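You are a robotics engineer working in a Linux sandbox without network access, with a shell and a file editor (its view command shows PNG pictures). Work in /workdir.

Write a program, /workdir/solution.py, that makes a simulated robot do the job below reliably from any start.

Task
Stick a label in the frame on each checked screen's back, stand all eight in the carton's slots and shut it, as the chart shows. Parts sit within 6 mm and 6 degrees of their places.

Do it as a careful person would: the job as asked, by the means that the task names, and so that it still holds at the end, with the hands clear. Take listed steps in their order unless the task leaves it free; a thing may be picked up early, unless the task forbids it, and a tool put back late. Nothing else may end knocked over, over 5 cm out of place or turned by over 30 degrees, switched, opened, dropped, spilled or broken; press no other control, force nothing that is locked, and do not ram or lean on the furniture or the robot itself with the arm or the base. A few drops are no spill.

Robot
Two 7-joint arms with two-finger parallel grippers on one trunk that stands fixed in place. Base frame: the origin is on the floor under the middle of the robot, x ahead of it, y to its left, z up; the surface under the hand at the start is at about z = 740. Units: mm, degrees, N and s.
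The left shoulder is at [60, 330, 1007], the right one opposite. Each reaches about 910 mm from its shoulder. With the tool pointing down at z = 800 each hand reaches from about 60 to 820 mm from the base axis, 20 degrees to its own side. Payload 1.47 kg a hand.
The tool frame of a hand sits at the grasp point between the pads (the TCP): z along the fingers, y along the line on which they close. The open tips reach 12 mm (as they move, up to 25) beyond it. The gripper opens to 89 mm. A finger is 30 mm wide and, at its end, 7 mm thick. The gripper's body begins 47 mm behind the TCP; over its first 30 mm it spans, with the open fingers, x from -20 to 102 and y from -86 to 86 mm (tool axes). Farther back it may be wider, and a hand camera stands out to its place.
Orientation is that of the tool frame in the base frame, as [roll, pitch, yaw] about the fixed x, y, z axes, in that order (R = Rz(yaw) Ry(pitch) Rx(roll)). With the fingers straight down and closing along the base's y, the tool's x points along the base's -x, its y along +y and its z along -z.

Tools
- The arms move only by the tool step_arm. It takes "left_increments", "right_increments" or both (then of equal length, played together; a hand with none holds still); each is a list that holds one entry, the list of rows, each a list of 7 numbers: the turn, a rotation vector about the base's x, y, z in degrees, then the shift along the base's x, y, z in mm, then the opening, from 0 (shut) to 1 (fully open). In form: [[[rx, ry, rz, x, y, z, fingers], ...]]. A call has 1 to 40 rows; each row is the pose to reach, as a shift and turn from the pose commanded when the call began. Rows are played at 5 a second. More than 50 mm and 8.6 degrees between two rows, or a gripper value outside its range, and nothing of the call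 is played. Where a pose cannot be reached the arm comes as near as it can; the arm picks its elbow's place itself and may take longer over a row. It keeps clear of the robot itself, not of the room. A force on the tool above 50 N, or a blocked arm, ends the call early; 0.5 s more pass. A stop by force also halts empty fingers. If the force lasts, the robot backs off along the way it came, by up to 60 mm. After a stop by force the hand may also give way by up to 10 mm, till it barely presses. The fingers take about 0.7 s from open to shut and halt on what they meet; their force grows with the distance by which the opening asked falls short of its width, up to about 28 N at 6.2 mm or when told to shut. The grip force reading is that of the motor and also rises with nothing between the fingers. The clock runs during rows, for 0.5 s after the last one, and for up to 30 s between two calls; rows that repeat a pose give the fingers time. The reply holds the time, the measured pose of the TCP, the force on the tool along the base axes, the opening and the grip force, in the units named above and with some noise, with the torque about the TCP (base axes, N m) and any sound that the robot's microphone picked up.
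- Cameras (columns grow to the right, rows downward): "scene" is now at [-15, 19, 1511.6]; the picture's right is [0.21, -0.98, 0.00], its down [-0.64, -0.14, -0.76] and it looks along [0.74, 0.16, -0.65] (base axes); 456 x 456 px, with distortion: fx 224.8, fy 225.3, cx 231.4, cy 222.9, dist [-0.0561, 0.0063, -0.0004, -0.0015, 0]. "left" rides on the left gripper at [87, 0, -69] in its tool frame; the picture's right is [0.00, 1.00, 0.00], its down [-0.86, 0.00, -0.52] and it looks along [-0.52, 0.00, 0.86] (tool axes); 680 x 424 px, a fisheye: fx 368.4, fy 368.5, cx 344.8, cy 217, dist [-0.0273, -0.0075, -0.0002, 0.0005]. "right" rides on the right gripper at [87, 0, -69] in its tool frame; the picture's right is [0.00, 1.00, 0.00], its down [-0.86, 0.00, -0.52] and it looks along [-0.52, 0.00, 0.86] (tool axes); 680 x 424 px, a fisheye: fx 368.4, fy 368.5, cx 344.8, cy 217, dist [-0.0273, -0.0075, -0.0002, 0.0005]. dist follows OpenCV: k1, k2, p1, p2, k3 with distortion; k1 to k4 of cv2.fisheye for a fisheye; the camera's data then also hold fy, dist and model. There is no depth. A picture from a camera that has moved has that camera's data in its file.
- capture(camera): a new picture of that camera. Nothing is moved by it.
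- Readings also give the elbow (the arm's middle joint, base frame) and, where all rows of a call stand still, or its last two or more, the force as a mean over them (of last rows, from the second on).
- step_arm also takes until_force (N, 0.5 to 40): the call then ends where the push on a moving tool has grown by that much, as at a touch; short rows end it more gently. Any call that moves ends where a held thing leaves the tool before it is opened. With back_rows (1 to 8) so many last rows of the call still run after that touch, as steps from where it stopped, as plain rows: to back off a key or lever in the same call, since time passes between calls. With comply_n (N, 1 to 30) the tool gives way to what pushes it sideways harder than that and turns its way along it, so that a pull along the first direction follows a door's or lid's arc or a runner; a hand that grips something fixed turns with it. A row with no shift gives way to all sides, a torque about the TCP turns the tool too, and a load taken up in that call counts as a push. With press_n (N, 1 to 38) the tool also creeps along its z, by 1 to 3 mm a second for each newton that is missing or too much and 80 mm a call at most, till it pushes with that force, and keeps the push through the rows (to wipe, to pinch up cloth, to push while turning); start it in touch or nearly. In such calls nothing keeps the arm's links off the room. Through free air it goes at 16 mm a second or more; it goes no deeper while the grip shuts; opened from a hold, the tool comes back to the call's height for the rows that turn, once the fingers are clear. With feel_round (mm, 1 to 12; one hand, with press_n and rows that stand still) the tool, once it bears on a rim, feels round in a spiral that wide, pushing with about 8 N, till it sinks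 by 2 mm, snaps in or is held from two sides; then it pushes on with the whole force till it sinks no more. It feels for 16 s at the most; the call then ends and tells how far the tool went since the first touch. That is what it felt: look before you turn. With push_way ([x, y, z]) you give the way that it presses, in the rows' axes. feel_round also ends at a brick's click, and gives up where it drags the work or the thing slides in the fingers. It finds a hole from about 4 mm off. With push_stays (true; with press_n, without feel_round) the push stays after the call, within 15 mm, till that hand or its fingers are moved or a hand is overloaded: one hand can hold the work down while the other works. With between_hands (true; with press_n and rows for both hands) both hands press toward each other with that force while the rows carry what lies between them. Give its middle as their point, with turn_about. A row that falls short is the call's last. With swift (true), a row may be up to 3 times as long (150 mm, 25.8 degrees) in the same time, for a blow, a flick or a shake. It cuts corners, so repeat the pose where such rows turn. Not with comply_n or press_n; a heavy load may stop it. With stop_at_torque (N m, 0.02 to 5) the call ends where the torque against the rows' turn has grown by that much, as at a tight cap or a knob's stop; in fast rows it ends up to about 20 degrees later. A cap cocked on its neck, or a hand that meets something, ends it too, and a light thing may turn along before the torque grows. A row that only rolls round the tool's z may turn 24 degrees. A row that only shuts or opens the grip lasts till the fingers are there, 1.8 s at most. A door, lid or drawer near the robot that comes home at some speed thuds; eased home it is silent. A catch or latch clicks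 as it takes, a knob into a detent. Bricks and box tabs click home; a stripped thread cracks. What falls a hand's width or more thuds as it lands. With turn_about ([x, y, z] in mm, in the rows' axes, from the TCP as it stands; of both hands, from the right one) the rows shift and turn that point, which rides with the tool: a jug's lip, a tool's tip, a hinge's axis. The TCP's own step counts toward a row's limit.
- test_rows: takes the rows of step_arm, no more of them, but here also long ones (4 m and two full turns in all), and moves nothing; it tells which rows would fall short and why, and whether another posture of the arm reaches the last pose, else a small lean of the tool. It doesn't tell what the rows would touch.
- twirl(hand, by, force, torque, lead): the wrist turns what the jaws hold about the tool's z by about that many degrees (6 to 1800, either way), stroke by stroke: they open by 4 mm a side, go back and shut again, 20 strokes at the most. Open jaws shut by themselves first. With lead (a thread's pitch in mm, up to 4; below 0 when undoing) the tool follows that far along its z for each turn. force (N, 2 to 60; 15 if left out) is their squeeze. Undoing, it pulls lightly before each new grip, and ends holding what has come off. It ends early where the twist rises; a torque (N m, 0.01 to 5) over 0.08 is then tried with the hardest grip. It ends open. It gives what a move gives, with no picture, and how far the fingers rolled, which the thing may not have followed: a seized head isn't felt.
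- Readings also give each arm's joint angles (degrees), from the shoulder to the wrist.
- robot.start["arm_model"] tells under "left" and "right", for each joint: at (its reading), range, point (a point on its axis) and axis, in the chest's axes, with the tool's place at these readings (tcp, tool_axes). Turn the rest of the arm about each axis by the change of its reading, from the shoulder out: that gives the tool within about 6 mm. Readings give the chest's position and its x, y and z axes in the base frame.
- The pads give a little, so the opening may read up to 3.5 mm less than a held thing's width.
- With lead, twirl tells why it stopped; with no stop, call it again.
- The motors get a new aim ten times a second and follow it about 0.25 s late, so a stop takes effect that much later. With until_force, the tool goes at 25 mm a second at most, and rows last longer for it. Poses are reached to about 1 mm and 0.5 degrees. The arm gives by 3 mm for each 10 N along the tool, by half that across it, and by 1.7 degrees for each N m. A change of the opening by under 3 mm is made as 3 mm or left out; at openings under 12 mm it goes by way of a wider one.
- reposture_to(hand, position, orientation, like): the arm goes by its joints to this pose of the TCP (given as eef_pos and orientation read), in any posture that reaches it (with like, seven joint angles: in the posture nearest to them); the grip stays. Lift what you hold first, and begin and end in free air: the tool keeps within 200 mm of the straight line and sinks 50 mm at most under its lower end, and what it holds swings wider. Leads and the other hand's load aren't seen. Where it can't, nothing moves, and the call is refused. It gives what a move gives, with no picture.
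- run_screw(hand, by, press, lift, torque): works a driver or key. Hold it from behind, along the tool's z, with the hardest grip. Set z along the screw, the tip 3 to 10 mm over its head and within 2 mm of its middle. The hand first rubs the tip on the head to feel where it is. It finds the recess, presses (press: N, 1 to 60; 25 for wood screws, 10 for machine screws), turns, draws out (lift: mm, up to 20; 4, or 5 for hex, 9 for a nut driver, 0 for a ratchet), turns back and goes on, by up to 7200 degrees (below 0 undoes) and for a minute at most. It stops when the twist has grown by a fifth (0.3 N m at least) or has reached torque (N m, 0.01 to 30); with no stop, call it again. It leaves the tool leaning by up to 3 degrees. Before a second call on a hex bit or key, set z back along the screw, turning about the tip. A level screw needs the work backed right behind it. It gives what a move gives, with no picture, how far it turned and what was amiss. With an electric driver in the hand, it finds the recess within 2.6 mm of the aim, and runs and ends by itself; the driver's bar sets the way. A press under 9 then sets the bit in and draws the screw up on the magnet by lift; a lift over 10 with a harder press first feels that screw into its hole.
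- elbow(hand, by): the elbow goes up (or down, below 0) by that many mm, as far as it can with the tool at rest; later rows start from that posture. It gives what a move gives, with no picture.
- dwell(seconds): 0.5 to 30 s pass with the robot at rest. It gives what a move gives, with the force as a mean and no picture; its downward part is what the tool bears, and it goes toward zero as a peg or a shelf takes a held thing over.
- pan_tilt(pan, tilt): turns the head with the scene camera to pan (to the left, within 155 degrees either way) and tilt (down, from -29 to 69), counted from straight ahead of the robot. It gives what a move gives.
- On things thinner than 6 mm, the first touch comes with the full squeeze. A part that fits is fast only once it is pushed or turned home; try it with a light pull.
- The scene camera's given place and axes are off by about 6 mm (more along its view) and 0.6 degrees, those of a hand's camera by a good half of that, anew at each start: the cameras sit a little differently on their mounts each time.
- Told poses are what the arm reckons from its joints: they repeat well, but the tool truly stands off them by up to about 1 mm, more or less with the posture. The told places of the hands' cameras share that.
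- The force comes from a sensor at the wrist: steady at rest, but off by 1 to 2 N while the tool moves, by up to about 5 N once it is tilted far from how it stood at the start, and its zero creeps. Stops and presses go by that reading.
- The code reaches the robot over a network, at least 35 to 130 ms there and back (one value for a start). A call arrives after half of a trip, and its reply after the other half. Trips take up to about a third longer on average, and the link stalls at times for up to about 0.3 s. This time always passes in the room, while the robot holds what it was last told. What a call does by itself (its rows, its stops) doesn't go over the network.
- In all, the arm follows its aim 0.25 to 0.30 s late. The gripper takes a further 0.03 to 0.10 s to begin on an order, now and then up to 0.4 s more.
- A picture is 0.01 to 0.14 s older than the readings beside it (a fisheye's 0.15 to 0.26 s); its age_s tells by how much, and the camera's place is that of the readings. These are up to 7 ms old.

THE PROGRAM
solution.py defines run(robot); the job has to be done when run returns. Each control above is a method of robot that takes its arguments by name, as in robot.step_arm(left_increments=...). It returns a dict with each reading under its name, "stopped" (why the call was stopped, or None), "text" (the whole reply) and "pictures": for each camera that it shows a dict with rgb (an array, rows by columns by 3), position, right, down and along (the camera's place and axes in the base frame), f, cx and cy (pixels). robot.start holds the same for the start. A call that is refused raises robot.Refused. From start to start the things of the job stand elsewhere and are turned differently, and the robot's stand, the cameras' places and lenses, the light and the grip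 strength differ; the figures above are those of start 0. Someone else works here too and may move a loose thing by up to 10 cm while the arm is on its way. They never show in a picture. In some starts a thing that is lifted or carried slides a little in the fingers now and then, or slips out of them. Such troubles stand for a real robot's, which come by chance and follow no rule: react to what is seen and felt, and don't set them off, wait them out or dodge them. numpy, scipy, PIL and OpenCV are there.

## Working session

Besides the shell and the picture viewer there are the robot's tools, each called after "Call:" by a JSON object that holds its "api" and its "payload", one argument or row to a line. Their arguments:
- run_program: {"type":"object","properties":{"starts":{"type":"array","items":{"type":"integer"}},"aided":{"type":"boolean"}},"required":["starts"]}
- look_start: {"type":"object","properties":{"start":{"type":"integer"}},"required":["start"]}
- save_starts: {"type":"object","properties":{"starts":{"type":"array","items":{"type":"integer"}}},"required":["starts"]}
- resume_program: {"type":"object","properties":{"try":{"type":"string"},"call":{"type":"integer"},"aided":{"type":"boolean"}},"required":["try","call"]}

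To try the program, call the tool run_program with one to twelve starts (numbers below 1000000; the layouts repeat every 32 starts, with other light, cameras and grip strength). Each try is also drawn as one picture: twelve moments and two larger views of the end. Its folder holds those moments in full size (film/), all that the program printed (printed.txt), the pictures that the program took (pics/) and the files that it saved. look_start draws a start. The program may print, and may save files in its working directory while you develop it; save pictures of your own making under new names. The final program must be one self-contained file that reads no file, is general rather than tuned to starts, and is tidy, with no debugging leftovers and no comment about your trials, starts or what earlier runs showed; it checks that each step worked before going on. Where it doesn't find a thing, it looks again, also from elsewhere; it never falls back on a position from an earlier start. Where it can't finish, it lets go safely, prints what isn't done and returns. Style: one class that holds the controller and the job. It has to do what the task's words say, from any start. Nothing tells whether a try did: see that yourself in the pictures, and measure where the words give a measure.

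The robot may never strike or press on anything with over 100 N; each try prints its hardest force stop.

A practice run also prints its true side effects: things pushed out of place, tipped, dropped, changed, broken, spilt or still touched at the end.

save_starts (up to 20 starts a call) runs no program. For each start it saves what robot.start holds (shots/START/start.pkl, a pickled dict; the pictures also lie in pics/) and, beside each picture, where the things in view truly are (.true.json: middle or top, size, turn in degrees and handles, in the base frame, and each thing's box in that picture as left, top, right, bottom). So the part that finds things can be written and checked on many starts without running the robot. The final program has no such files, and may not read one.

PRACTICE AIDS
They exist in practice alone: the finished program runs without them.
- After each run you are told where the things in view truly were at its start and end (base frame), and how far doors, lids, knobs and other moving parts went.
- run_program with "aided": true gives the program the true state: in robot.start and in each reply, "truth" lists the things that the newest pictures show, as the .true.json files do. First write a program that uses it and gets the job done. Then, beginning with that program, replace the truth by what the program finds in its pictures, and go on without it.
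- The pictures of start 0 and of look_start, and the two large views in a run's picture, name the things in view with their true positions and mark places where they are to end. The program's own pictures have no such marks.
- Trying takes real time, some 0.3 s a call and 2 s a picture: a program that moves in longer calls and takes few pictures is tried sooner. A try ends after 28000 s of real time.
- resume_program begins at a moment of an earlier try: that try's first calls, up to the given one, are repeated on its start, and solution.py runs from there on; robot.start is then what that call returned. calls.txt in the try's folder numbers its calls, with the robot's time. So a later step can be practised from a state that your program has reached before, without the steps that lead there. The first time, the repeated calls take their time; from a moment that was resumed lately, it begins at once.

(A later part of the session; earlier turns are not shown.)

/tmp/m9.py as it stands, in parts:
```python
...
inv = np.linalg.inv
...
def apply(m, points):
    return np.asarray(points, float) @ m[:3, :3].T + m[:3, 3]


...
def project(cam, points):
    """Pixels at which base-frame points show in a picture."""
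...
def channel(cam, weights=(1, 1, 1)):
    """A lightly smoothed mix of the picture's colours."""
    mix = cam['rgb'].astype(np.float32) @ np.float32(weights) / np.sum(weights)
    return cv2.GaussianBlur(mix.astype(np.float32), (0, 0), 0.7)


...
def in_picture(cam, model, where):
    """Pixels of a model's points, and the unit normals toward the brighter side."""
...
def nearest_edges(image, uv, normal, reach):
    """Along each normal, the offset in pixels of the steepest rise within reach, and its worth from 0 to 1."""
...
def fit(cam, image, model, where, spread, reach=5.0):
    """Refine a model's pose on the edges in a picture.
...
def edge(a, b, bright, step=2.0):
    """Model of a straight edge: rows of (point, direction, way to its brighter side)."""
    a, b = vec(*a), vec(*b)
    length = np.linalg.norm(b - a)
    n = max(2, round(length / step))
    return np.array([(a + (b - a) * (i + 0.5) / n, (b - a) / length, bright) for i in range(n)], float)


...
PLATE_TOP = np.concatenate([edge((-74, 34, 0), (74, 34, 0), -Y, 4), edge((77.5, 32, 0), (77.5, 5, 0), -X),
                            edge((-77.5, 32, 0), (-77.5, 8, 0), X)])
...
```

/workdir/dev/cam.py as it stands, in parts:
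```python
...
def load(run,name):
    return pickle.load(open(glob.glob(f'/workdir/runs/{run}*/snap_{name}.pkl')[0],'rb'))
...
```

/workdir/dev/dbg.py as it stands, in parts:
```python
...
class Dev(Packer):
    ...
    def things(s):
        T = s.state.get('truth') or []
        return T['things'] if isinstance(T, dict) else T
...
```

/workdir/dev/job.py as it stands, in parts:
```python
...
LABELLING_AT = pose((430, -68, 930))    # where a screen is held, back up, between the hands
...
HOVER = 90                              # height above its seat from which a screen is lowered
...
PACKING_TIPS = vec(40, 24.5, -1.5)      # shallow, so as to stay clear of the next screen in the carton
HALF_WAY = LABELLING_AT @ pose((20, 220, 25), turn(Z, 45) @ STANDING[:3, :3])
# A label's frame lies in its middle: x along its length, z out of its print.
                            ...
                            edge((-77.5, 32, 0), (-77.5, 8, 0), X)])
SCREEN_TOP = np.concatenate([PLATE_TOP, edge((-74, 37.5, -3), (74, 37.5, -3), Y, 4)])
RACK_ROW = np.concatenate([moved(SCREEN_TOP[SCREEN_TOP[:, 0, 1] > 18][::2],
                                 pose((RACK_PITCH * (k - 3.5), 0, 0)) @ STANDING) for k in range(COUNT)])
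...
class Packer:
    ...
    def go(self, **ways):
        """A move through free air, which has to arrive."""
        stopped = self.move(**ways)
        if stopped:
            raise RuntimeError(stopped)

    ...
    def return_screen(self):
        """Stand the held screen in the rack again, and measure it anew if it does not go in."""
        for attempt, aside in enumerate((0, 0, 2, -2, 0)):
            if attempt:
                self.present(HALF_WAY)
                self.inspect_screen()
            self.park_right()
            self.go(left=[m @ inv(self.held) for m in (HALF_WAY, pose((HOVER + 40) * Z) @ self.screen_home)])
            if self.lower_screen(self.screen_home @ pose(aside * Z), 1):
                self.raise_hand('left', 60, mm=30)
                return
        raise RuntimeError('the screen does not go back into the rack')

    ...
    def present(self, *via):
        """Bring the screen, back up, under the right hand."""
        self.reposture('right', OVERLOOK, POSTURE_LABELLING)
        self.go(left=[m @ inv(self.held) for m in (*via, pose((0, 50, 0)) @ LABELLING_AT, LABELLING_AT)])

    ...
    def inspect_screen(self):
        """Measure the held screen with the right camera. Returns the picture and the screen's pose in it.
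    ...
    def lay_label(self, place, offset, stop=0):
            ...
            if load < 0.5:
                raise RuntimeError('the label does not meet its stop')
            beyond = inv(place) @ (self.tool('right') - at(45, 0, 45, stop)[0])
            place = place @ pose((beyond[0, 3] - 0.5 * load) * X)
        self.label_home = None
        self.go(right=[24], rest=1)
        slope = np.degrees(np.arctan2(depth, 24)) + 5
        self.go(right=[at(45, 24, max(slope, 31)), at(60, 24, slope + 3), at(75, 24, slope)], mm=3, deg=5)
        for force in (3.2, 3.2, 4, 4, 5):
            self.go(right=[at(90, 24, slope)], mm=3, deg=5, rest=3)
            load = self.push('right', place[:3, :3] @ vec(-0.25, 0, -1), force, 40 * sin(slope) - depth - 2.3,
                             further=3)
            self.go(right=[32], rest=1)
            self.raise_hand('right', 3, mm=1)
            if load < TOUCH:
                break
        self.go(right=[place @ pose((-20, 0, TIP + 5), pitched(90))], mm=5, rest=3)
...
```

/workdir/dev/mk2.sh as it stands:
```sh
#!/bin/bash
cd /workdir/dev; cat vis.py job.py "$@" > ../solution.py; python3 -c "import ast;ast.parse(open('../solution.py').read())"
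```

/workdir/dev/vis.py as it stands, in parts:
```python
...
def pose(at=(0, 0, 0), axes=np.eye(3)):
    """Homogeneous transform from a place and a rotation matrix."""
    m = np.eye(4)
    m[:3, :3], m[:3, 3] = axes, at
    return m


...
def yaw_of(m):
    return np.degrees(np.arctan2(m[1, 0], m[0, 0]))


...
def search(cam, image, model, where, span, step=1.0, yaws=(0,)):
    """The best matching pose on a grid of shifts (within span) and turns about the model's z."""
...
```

View /tmp/a.png

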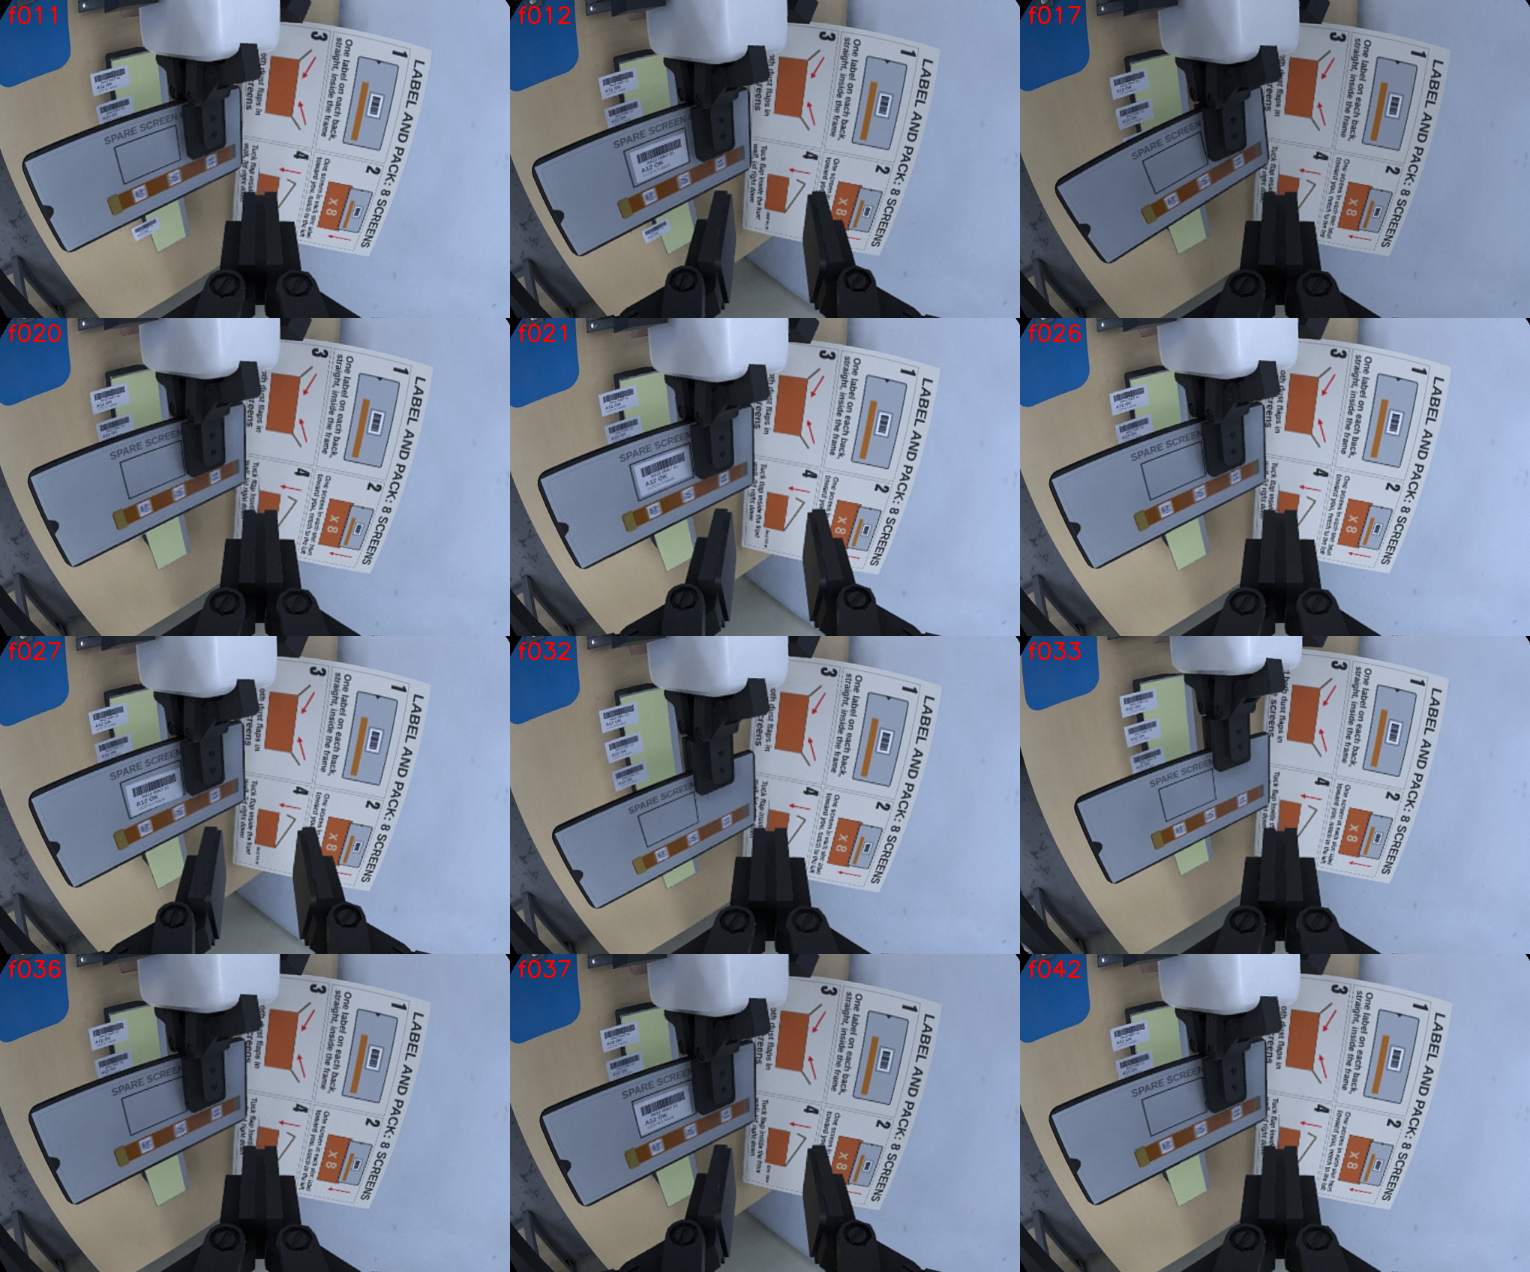

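```bash
cd /workdir/runs/109_start97; grep -n " 39[0-9]\.[0-9] s" calls.txt; cd /workdir/dev; cat > x23.py <<'E'
class Exp(Dev):
    def work(self):
        self.opening = {'left': 0, 'right': 0}
        self.go(left=[pose((0, 150, 150)) @ self.aim['left']]) if self.aim['left'][1, 3] < 100 else None
        for cam in ('scene', 'left', 'right'):
            self.state = self.robot.capture(camera=cam)
            print(cam, [(t['name'][-16:], t['centre']) for t in self.things() if 'flap' in t['name']])
def run(robot):
    Exp(robot).work()
E
./mk2.sh dbg.py x23.py
```

```text
237:237 391.2 s step_arm
238:238 393.2 s step_arm
239:239 394.6 s reposture_to
240:240 399.6 s step_arm
```

Call:
{"api": "resume_program", "payload": {
  "try": "109_start97",
  "call": 240,
  "aided": true
}}

```text
start 97: the program ran to its end; ended at 402 s after 4 calls; force stops 0; side effects: lcd is still touched; lcd label is still touched; picture: runs/110_start97/film.png
truly, at the start (base frame, mm): checked screen middle [355.0, 430.0, 783.0], turned 0.0 degrees; stock label middle [437.0, -28.0, 815.0], turned -90.0 degrees; checked screen middle [385.0, 430.0, 783.0], turned 0.0 degrees; stock label middle [437.0, -60.0, 815.0], turned -90.0 degrees; checked screen middle [415.0, 430.0, 783.0], turned 0.0 degrees; stock label middle [437.0, -92.0, 815.0], turned -90.0 degrees; checked screen middle [445.0, 430.0, 783.0], turned 0.0 degrees; stock label middle [437.0, -124.0, 815.0], turned -90.0 degrees; checked screen middle [475.0, 430.0, 783.0], turned 0.0 degrees; stock label middle [437.0, -156.0, 815.0], turned -90.0 degrees; checked screen middle [505.0, 430.0, 783.0], turned 0.0 degrees; stock label middle [437.0, -188.0, 815.0], turned -90.0 degrees;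 checked screen middle [535.0, 430.0, 783.0], turned 0.0 degrees; stock label middle [437.0, -220.0, 815.0], turned -90.0 degrees; checked screen middle [565.0, 430.0, 783.0], turned 0.0 degrees; stock label middle [437.0, -252.0, 815.0], turned -90.0 degrees
truly, at the end (base frame, mm): checked screen middle [355.0, 435.0, 783.0], turned -1.0 degrees; stock label middle [437.0, -28.0, 815.0], turned -90.0 degrees; checked screen middle [384.0, 436.0, 783.0], turned -1.0 degrees; stock label middle [437.0, -60.0, 815.0], turned -90.0 degrees; checked screen middle [415.0, 431.0, 783.0], turned -1.0 degrees; stock label middle [437.0, -92.0, 815.0], turned -90.0 degrees; checked screen middle [429.0, 57.0, 1076.0], turned -90.0 degrees; stock label middle [437.0, -124.0, 815.0], turned -90.0 degrees; checked screen middle [475.0, 430.0, 783.0], turned 0.0 degrees; stock label middle [444.0, -58.0, 1012.0], turned -91.0 degrees; checked screen middle [505.0, 430.0, 783.0], turned 0.0 degrees; checked screen middle [535.0, 430.0, 783.0], turned 0.0 degrees; stock label middle [383.0, 435.0, 792.0], turned -85.0 degrees; checked screen middle [565.0, 430.0, 783.0], turned 0.0 degrees; stock label middle [353.0, 434.0, 791.0], turned 87.0 degrees; slotted screen carton tuck flap middle [617.0, 150.0, 956.0], turned to 18.0 degrees (shut 4.0, open 90.0)
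truly, parts that move: slotted screen carton tuck flap turns from 4 (shut) to 90 (open) degrees: 18 at the start, 18 to 18 on the way, 18 at the end
scene []
left []
right [('carton tuck flap', [617.0, 150.0, 956.0])]
```

Call:
{"api": "resume_program", "payload": {
  "try": "109_start97",
  "call": 238,
  "aided": true
}}

```text
start 97: the program ran to its end; ended at 394 s after 3 calls; force stops 0; side effects: lcd is still touched; lcd label is still touched; picture: runs/111_start97/film.png
truly, at the start (base frame, mm): checked screen middle [355.0, 430.0, 783.0], turned 0.0 degrees; stock label middle [437.0, -28.0, 815.0], turned -90.0 degrees; checked screen middle [385.0, 430.0, 783.0], turned 0.0 degrees; stock label middle [437.0, -60.0, 815.0], turned -90.0 degrees; checked screen middle [415.0, 430.0, 783.0], turned 0.0 degrees; stock label middle [437.0, -92.0, 815.0], turned -90.0 degrees; checked screen middle [445.0, 430.0, 783.0], turned 0.0 degrees; stock label middle [437.0, -124.0, 815.0], turned -90.0 degrees; checked screen middle [475.0, 430.0, 783.0], turned 0.0 degrees; stock label middle [437.0, -156.0, 815.0], turned -90.0 degrees; checked screen middle [505.0, 430.0, 783.0], turned 0.0 degrees; stock label middle [437.0, -188.0, 815.0], turned -90.0 degrees; checked screen middle [535.0, 430.0, 783.0], turned 0.0 degrees; stock label middle [437.0, -220.0, 815.0], turned -90.0 degrees; checked screen middle [565.0, 430.0, 783.0], turned 0.0 degrees; stock label middle [437.0, -252.0, 815.0], turned -90.0 degrees
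truly, at the end (base frame, mm): checked screen middle [355.0, 435.0, 783.0], turned -1.0 degrees; stock label middle [437.0, -28.0, 815.0], turned -90.0 degrees; checked screen middle [384.0, 436.0, 783.0], turned -1.0 degrees; stock label middle [437.0, -60.0, 815.0], turned -90.0 degrees; checked screen middle [415.0, 431.0, 783.0], turned -1.0 degrees; stock label middle [437.0, -92.0, 815.0], turned -90.0 degrees; checked screen middle [446.0, 430.0, 859.0], turned -103.0 degrees; stock label middle [437.0, -124.0, 815.0], turned -90.0 degrees; checked screen middle [475.0, 430.0, 783.0], turned 0.0 degrees; checked screen middle [505.0, 430.0, 783.0], turned 0.0 degrees; checked screen middle [535.0, 430.0, 783.0], turned 0.0 degrees; stock label middle [383.0, 435.0, 792.0], turned -85.0 degrees; checked screen middle [565.0, 430.0, 783.0], turned 0.0 degrees; stock label middle [353.0, 434.0, 791.0], turned 87.0 degrees; slotted screen carton left dust flap middle [504.0, 254.0, 837.0], turned to 142.0 degrees (shut 0.0, open 150.0); slotted screen carton right dust flap middle [504.0, 47.0, 837.0], turned to 142.0 degrees (shut 0.0, open 150.0)
truly, parts that move: slotted screen carton left dust flap turns from 0 (shut) to 150 (open) degrees: 142 at the start, 142 to 142 on the way, 142 at the end; slotted screen carton right dust flap turns from 0 (shut) to 150 (open) degrees: 142 at the start, 142 to 142 on the way, 142 at the end
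scene []
left []
right [('n left dust flap', [504.0, 254.0, 837.0]), (' right dust flap', [504.0, 47.0, 837.0])]
```

```bash
cd /workdir/dev; sed -i 's/pose((0, 150, 150)) @ self.aim\[.left.\]\]/pose((-60, 150, 150)) @ self.aim["left"], pose((-60, 450, 150)) @ self.aim["left"]]/' x23.py; ./mk2.sh dbg.py x23.py; cd ../runs; for r in 109_start36 109_start97 109_start99 109_start103 101_start77; do echo $r $(grep SCREEN_TOP $r/log.txt | awk '{print $NF}'); done; grep -n "SCREEN_TOP.*share 0.[34]" -A2 109_start{36,103}/log.txt | grep fit
```

```text
109_start36 0.72 0.72 0.74 0.73 0.37 0.42 0.70 0.67 0.73 0.67 0.64 0.67 0.63 0.73 0.74 0.54 0.68 0.73 0.73 0.55 0.66 0.73
109_start97 0.71 0.68 0.74 0.67 0.66 0.54 0.67 0.65 0.68 0.63 0.69 0.64 0.63 0.67 0.70 0.68 0.70 0.63 0.68 0.63
109_start99 0.77 0.70 0.77 0.74 0.67 0.62 0.63 0.58 0.79 0.65 0.74 0.80 0.64 0.65 0.82 0.63
109_start103 0.62 0.55 0.56 0.53 0.54 0.56 0.42 0.54 0.54 0.64 0.62 0.64 0.65 0.65 0.51 0.62 0.62
101_start77 0.77 0.75 0.71 0.70 0.69 0.63 0.52 0.62 0.60 0.58 0.66 0.75 0.50 0.66 0.80 0.62 0.78 0.68 0.62 0.65
109_start36/log.txt:209:  fit 25 SCREEN_TOP [462.6 225.7 783 69.7 -68.9 -68.6] share 0.37
109_start36/log.txt:211:  fit 26 SCREEN_TOP [462 225.7 783 69.7 -68.8 -68.6] share 0.42
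109_start36/log.txt-213-  fit 27 SCREEN_TOP [461.2 225.3 783 69.3 -69.7 -69.3] share 0.70
109_start103/log.txt:479:  fit 45 SCREEN_TOP [584.7 379.5 783 69.6 -68.9 -68.7] share 0.42
109_start103/log.txt-481-  fit 46 SCREEN_TOP [584.6 379 783 69.3 -69.5 -69.3] share 0.54
```

Call:
{"api": "resume_program", "payload": {
  "try": "109_start97",
  "call": 240,
  "aided": true
}}

```text
start 97: the program ran to its end; ended at 404 s after 4 calls; force stops 0; side effects: lcd is still touched; lcd label is still touched; picture: runs/112_start97/film.png
truly, at the start (base frame, mm): checked screen middle [355.0, 430.0, 783.0], turned 0.0 degrees; stock label middle [437.0, -28.0, 815.0], turned -90.0 degrees; checked screen middle [385.0, 430.0, 783.0], turned 0.0 degrees; stock label middle [437.0, -60.0, 815.0], turned -90.0 degrees; checked screen middle [415.0, 430.0, 783.0], turned 0.0 degrees; stock label middle [437.0, -92.0, 815.0], turned -90.0 degrees; checked screen middle [445.0, 430.0, 783.0], turned 0.0 degrees; stock label middle [437.0, -124.0, 815.0], turned -90.0 degrees; checked screen middle [475.0, 430.0, 783.0], turned 0.0 degrees; stock label middle [437.0, -156.0, 815.0], turned -90.0 degrees; checked screen middle [505.0, 430.0, 783.0], turned 0.0 degrees; stock label middle [437.0, -188.0, 815.0], turned -90.0 degrees; checked screen middle [535.0, 430.0, 783.0], turned 0.0 degrees; stock label middle [437.0, -220.0, 815.0], turned -90.0 degrees; checked screen middle [565.0, 430.0, 783.0], turned 0.0 degrees; stock label middle [437.0, -252.0, 815.0], turned -90.0 degrees
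truly, at the end (base frame, mm): checked screen middle [355.0, 435.0, 783.0], turned -1.0 degrees; stock label middle [437.0, -28.0, 815.0], turned -90.0 degrees; checked screen middle [384.0, 436.0, 783.0], turned -1.0 degrees; stock label middle [437.0, -60.0, 815.0], turned -90.0 degrees; checked screen middle [415.0, 431.0, 783.0], turned -1.0 degrees; stock label middle [437.0, -92.0, 815.0], turned -90.0 degrees; checked screen middle [369.0, 356.0, 1078.0], turned -90.0 degrees; stock label middle [437.0, -124.0, 815.0], turned -90.0 degrees; checked screen middle [475.0, 430.0, 783.0], turned 0.0 degrees; checked screen middle [505.0, 430.0, 783.0], turned 0.0 degrees; checked screen middle [535.0, 430.0, 783.0], turned 0.0 degrees; stock label middle [383.0, 435.0, 792.0], turned -85.0 degrees; checked screen middle [565.0, 430.0, 783.0], turned 0.0 degrees; stock label middle [353.0, 434.0, 791.0], turned 87.0 degrees; slotted screen carton right dust flap middle [504.0, 46.0, 837.0], turned to 142.0 degrees (shut 0.0, open 150.0); slotted screen carton tuck flap middle [617.0, 150.0, 956.0], turned to 18.0 degrees (shut 4.0, open 90.0)
truly, parts that move: slotted screen carton right dust flap turns from 0 (shut) to 150 (open) degrees: 142 at the start, 142 to 142 on the way, 142 at the end; slotted screen carton lid turns from 0 (shut) to 175 (open) degrees: 112.3 at the start, 112.3 to 112.3 on the way, 112.3 at the end; slotted screen carton tuck flap turns from 4 (shut) to 90 (open) degrees: 18 at the start, 18 to 18 on the way, 18 at the end
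scene [(' right dust flap', [504.0, 46.0, 837.0]), ('carton tuck flap', [617.0, 150.0, 956.0])]
left [(' right dust flap', [504.0, 46.0, 837.0]), ('carton tuck flap', [617.0, 150.0, 956.0])]
right [(' right dust flap', [504.0, 46.0, 837.0]), ('carton tuck flap', [617.0, 150.0, 956.0])]
```

```bash
cd /workdir/runs/112_start97; ls pics; python3 - <<'E'
import cv2,glob,numpy as np,pickle,sys
sys.path.insert(0,'/tmp')
from m9 import *
a=cv2.imread(sorted(glob.glob('pics/*scene.png'))[-1]); a=cv2.resize(a[150:300,150:330],(763,636),interpolation=cv2.INTER_CUBIC)
ims=[a]
for f in ['../109_start36/f025_SCREEN_TOP.pkl','../109_start103/f045_SCREEN_TOP.pkl']:
    d=pickle.load(open(f,'rb')); cam=d['cam']
    im=cv2.resize(np.ascontiguousarray(cam['rgb'][...,::-1]),None,fx=1.5,fy=1.5,interpolation=cv2.INTER_CUBIC)
    for p in project(cam,apply(d['pose'],d['model'][:,0])): cv2.circle(im,tuple(np.round(p*1.5+0.25).astype(int)),1,(0,0,255),-1)
    ims.append(im[:,420:920])
cv2.imwrite('/tmp/a.png',np.hstack(ims))
E
```

```text
285_scene.json
285_scene.png
286_left.json
286_left.png
287_right.json
287_right.png
```

View /tmp/a.png

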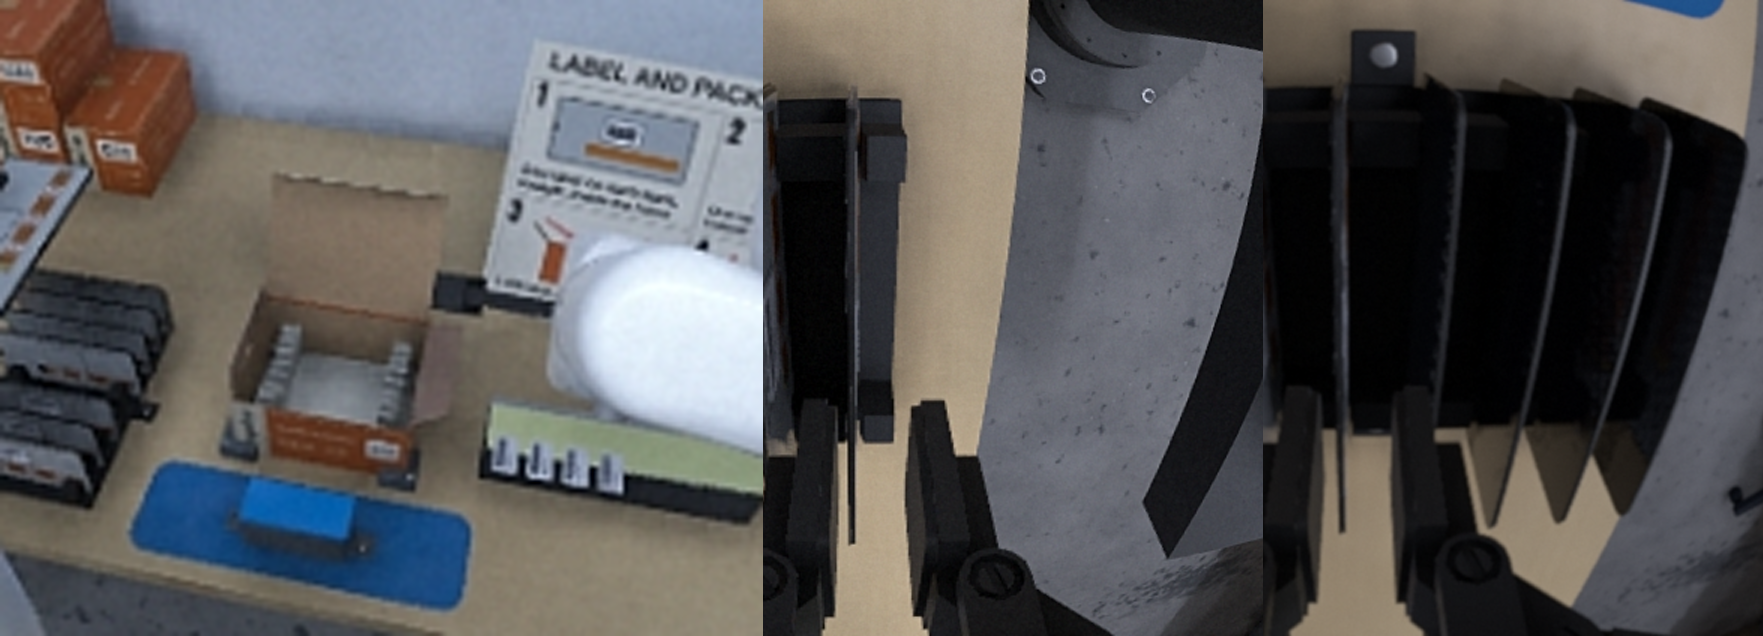

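```bash
cd /workdir/runs/112_start97; python3 - <<'E'
import cv2,glob,numpy as np,pickle,sys
sys.path.insert(0,'/tmp')
from m9 import *
ims=[]
for f in ['../109_start36/f025_SCREEN_TOP.pkl','../109_start103/f045_SCREEN_TOP.pkl']:
    d=pickle.load(open(f,'rb')); cam=d['cam']
    im=cv2.resize(np.ascontiguousarray(cam['rgb'][...,::-1]),None,fx=2.5,fy=2.5,interpolation=cv2.INTER_CUBIC)
    im=np.clip((im/255.)**0.6*255,0,255).astype(np.uint8)
    uv,n=in_picture(cam,d['model'],d['pose']); miss,worth=nearest_edges(channel(cam),uv,n,2)
    for p,m,w in zip(uv,miss,worth): cv2.circle(im,tuple(np.round(p*2.5+0.75).astype(int)),2,(0,255,0) if w>.5 and abs(m)<1 else (0,0,255),-1)
    ims.append(im[:,150:900])
cv2.imwrite('/tmp/a.png',np.hstack(ims))
E
```

```text
(no output)
```

View /tmp/a.png

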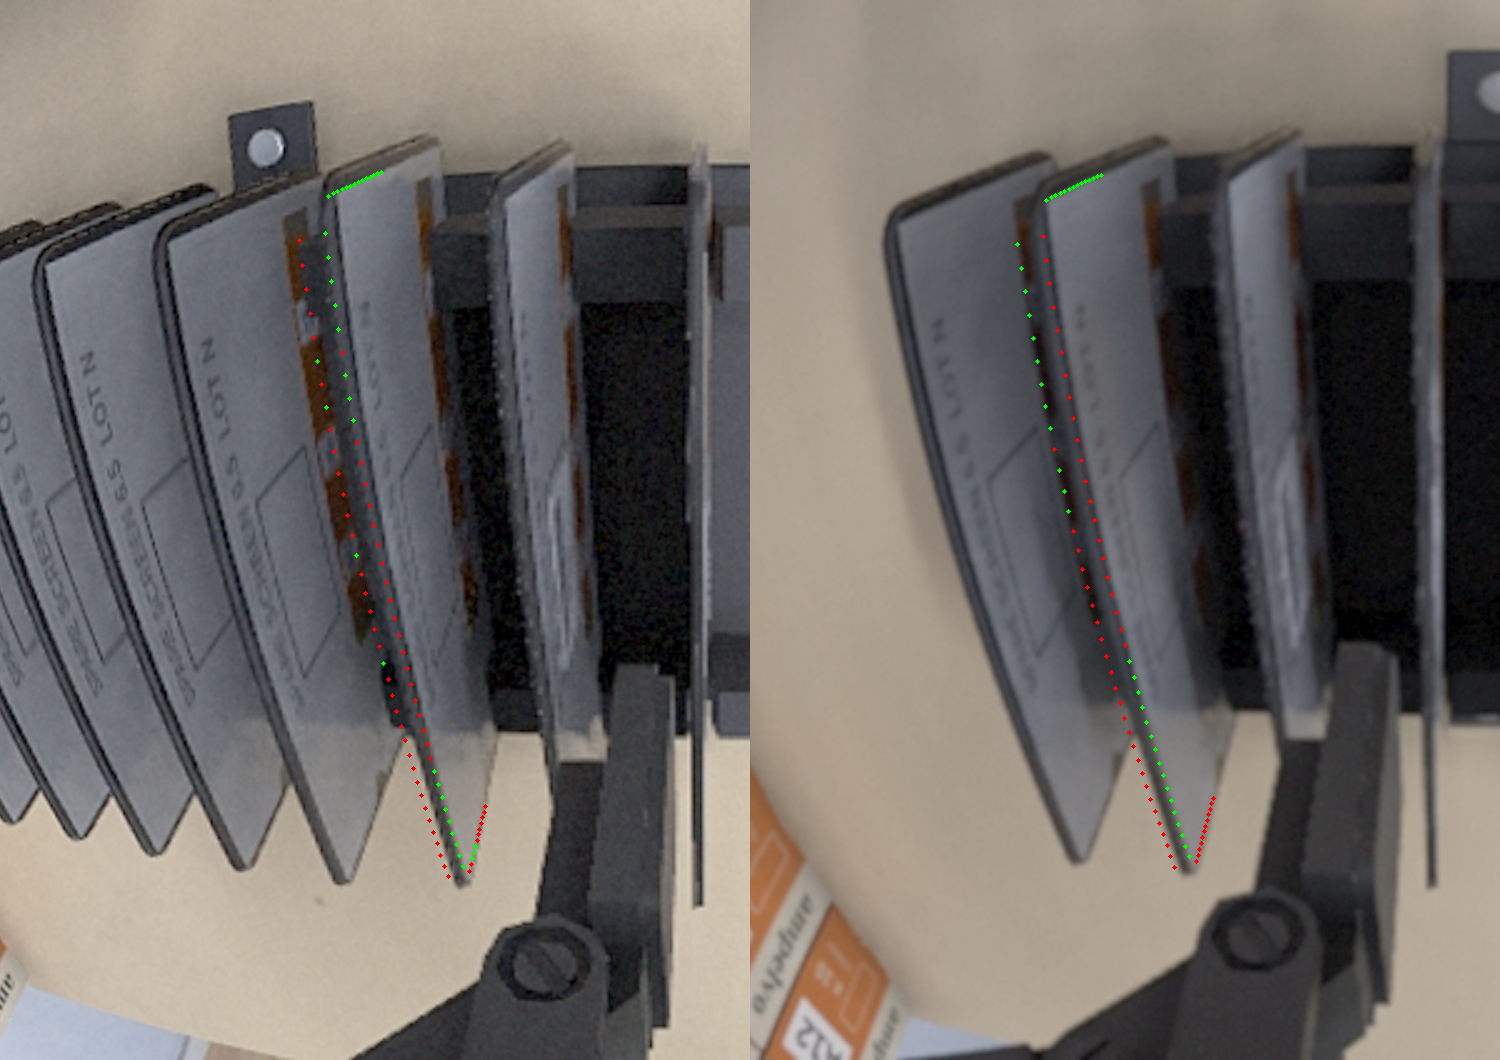

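```bash
cd /workdir/runs; cat > /tmp/t3.py <<'E'
import cv2,glob,numpy as np,pickle,sys
sys.path.insert(0,'/tmp')
from m9 import *
fs=sorted(glob.glob('109_*/f*_SCREEN_TOP.pkl')+glob.glob('101_start77/f*_SCREEN_TOP.pkl'))+sorted(glob.glob('089_*/f*_SCREEN_TOP.pkl'))[::2]
D=[pickle.load(open(f,'rb')) for f in fs]
for d in D: d['im']=channel(d['cam'])
print(len(D))
for y2,z2 in ((37.5,-3),(37.5,-2.2),(37.5,-1.5),(37.5,-1),(36.5,-2.2),(36.5,-1.5),(None,None)):
    M=np.concatenate([PLATE_TOP, edge((-74, y2, z2), (74, y2, z2), Y, 4)]) if y2 else PLATE_TOP
    sh=[];dx=[]
    for d in D:
        w,s=fit(d['cam'],d['im'],M,d['prior'],(5, 0, 5, 1, 2, 0.3),3); sh.append(s); e=inv(d['pose'])@w; dx.append([e[0,3],e[2,3],(w[0,3]+1.5+2.5)%5-2.5, np.degrees(np.arctan2(-w[1,2],-w[0,2]))])
    print(y2,z2,np.percentile(sh,[0,5,25,50,75]).round(2),np.mean(dx,0).round(2),np.std(dx,0).round(2))
E
python3 /tmp/t3.py
```

```text
119
37.5 -3 [0.37 0.53 0.63 0.66 0.7 ] [ 0.    0.    0.35 -0.07] [0.   0.   0.82 0.29]
37.5 -2.2 [0.44 0.69 0.76 0.81 0.85] [-0.03 -0.05  0.35 -0.05] [0.27 0.16 0.83 0.29]
37.5 -1.5 [0.43 0.66 0.74 0.77 0.79] [-0.03  0.05  0.26 -0.12] [0.27 0.2  0.79 0.31]
37.5 -1 [0.41 0.59 0.62 0.63 0.65] [-0.03  0.01  0.34 -0.12] [0.28 0.21 0.77 0.3 ]
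36.5 -2.2 [0.43 0.68 0.76 0.79 0.83] [-0.03  0.02  0.28 -0.11] [0.27 0.17 0.79 0.3 ]
36.5 -1.5 [0.44 0.59 0.62 0.63 0.64] [-0.03  0.    0.31 -0.12] [0.28 0.21 0.79 0.3 ]
None None [0.52 0.85 0.97 1.   1.  ] [-0.01  0.02  0.32 -0.11] [0.29 0.23 0.75 0.27]
```

```bash
cd /workdir/dev; python3 - <<'E'
s=open('job.py').read()
def rep(a,b):
    global s
    assert s.count(a)==1,(s.count(a),a)
    s=s.replace(a,b)
rep("edge((-74, 37.5, -3), (74, 37.5, -3), Y, 4)","edge((-74, 37.5, -2.1), (74, 37.5, -2.1), Y, 4)")
rep('''            self.go(left=[m @ inv(self.held) for m in (HALF_WAY, pose((HOVER + 40) * Z) @ self.screen_home)])
''','''            self.go(left=[m @ inv(self.held) for m in (HALF_WAY, LIFTED @ self.screen_home)])
''')
rep('''            if attempt:
                self.present(HALF_WAY)
                self.inspect_screen()
''','''            if attempt:
                self.present(LIFTED @ self.screen_home, HALF_WAY)
                self.inspect_screen()
''')
assert s.count("            self.present(HALF_WAY)\n")==2
s=s.replace("            self.present(HALF_WAY)\n","            self.present(LIFTED @ self.screen_home, HALF_WAY)\n")
rep('''HALF_WAY = LABELLING_AT''','''LIFTED = pose(160 * Z)                  # clear of the rack and the flaps, even if the screen hangs low
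HALF_WAY = LABELLING_AT''')
open('job.py','w').write(s)
E
cat vis.py job.py > /tmp/m10.py; cd ../runs; cat > /tmp/t4.py <<'E'
import cv2,glob,numpy as np,pickle,sys
sys.path.insert(0,'/tmp')
from m10 import *
import m9
fs=sorted(glob.glob('*/f*_RACK_ROW.pkl'))[-45:]
o=[]
for f in fs:
    d=pickle.load(open(f,'rb')); im=channel(d['cam'])
    w0,s0=fit(d['cam'],im,m9.RACK_ROW,d['prior'],(5, 5, 0, 0, 0, 2))
    p=search(d['cam'],im,RACK_ROW,d['prior']@pose((5,-4,0)),(12,12,0),1.5,range(-4,5,2))
    w,s=fit(d['cam'],im,RACK_ROW,p,(5, 5, 0, 0, 0, 2)); e=inv(w0)@w
    o.append([s0,s,e[0,3],e[1,3],yaw_of(e)])
print(np.percentile(o,[0,10,50,90,100],axis=0).round(2))
E
python3 /tmp/t4.py; grep -h "^X" 109_start99/log.txt 109_start103/log.txt | cut -c1-230
```

```text
[[ 0.58  0.6  -0.02 -0.55 -0.25]
 [ 0.61  0.64  0.09 -0.35 -0.13]
 [ 0.74  0.82  0.22  0.03 -0.04]
 [ 0.83  0.87  0.41  0.1   0.04]
 [ 0.86  0.89  0.66  0.15  0.09]]
X d7.8 stop4.5 stop after 4.5 F0.8 | T F3.5 z4.9 w24.5 | n F0.5 z2.0 w23.6 | T F4.2 z0.4 w31.6 |
X d8.1 stop5.0 stop after 4.3 F1.5 | T F3.4 z5.9 w24.5 | T F3.6 z5.7 w24.8 | T F3.6 z6.1 w23.9 | T F4.2 z1.7 w23.9 | n F0.8 z2.9 w24.5 | T F4.0 z0.9 w32.5 |
X d7.3 stop4.6 stop after 4.9 F0.8 | T F3.6 z4.0 w24.8 | n F0.3 z3.1 w23.6 | T F3.9 z1.0 w31.6 |
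X d8.1 stop4.5 stop after 5.7 F1.5 | T F3.6 z4.9 w24.5 | n F0.2 z2.6 w23.6 | T F3.9 z0.7 w31.6 |
X d7.3 stop4.5 stop after 4.9 F2.0 | T F3.2 z4.5 w24.5 | n F0.3 z2.7 w23.6 | T F3.9 z1.0 w31.6 |
X d5.8 stop4.7 stop after 5.4 F1.8 | T F3.3 z2.8 w24.8 | n F0.0 z2.3 w23.6 | T F4.3 z0.8 w31.6 |
X d7.3 stop4.5 stop after 4.5 F1.5 | T F3.5 z4.4 w24.5 | n F-0.0 z3.0 w23.6 | T F4.0 z0.4 w31.6 |
X d7.8 stop4.5 stop after 2.8 F0.8 | T F3.5 z4.4 w24.5 | n F0.1 z2.6 w23.6 | T F4.0 z0.8 w31.6 |
X d9.1 stop5.3 stop after 3.9 F0.8 | T F3.9 z5.1 w24.5 | T F3.5 z5.0 w24.8 | T F3.5 z5.4 w23.9 | n F0.6 z2.3 w23.9 | T F4.1 z0.6 w31.9 |
X d8.3 stop4.7 stop after 4.8 F0.9 | T F3.3 z3.3 w24.5 | n F-0.0 z2.8 w23.6 | T F4.0 z-0.2 w31.6 |
X d6.9 stop4.8 stop after 5.8 F1.5 | T F3.2 z4.4 w24.5 | n F0.2 z2.3 w24.5 | T F3.9 z0.2 w32.5 |
X d7.6 stop4.9 stop after 4.7 F1.7 | T F3.1 z3.5 w24.5 | n F0.2 z2.4 w23.6 | T F4.1 z0.3 w31.6 |
X d7.1 stop4.7 stop after 4.7 F1.1 | T F3.5 z3.0 w24.5 | n F0.0 z2.8 w23.6 | T F4.0 z-0.0 w31.6 |
X d6.5 stop5.6 stop after 3.7 F0.7 | T F3.4 z2.5 w24.5 | n F0.5 z2.4 w23.6 | T F4.0 z0.9 w31.6 |
X d6.8 stop5.0 stop after 3.8 F0.8 | T F4.2 z2.1 w23.9 | n F-0.0 z2.5 w24.5 | T F4.0 z0.6 w32.5 |
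X d7.5 stop5.3 stop after 5.0 F2.1 | T F2.9 z4.4 w23.9 | n F0.0 z2.6 w23.9 | T F3.9 z0.1 w31.9 |
```

```bash
cd /workdir/dev; sed -i 's/for force in (3.2, 3.2, 4, 4, 5):/for force in (3.2, 3.2, 4, 4, 5, 5, 6):/' job.py; ./mk2.sh dbg.py; rm -rf ../runs/0[0-6]*/pics ../runs/0[0-6]*/*.pkl
```

```text
(no output)
```

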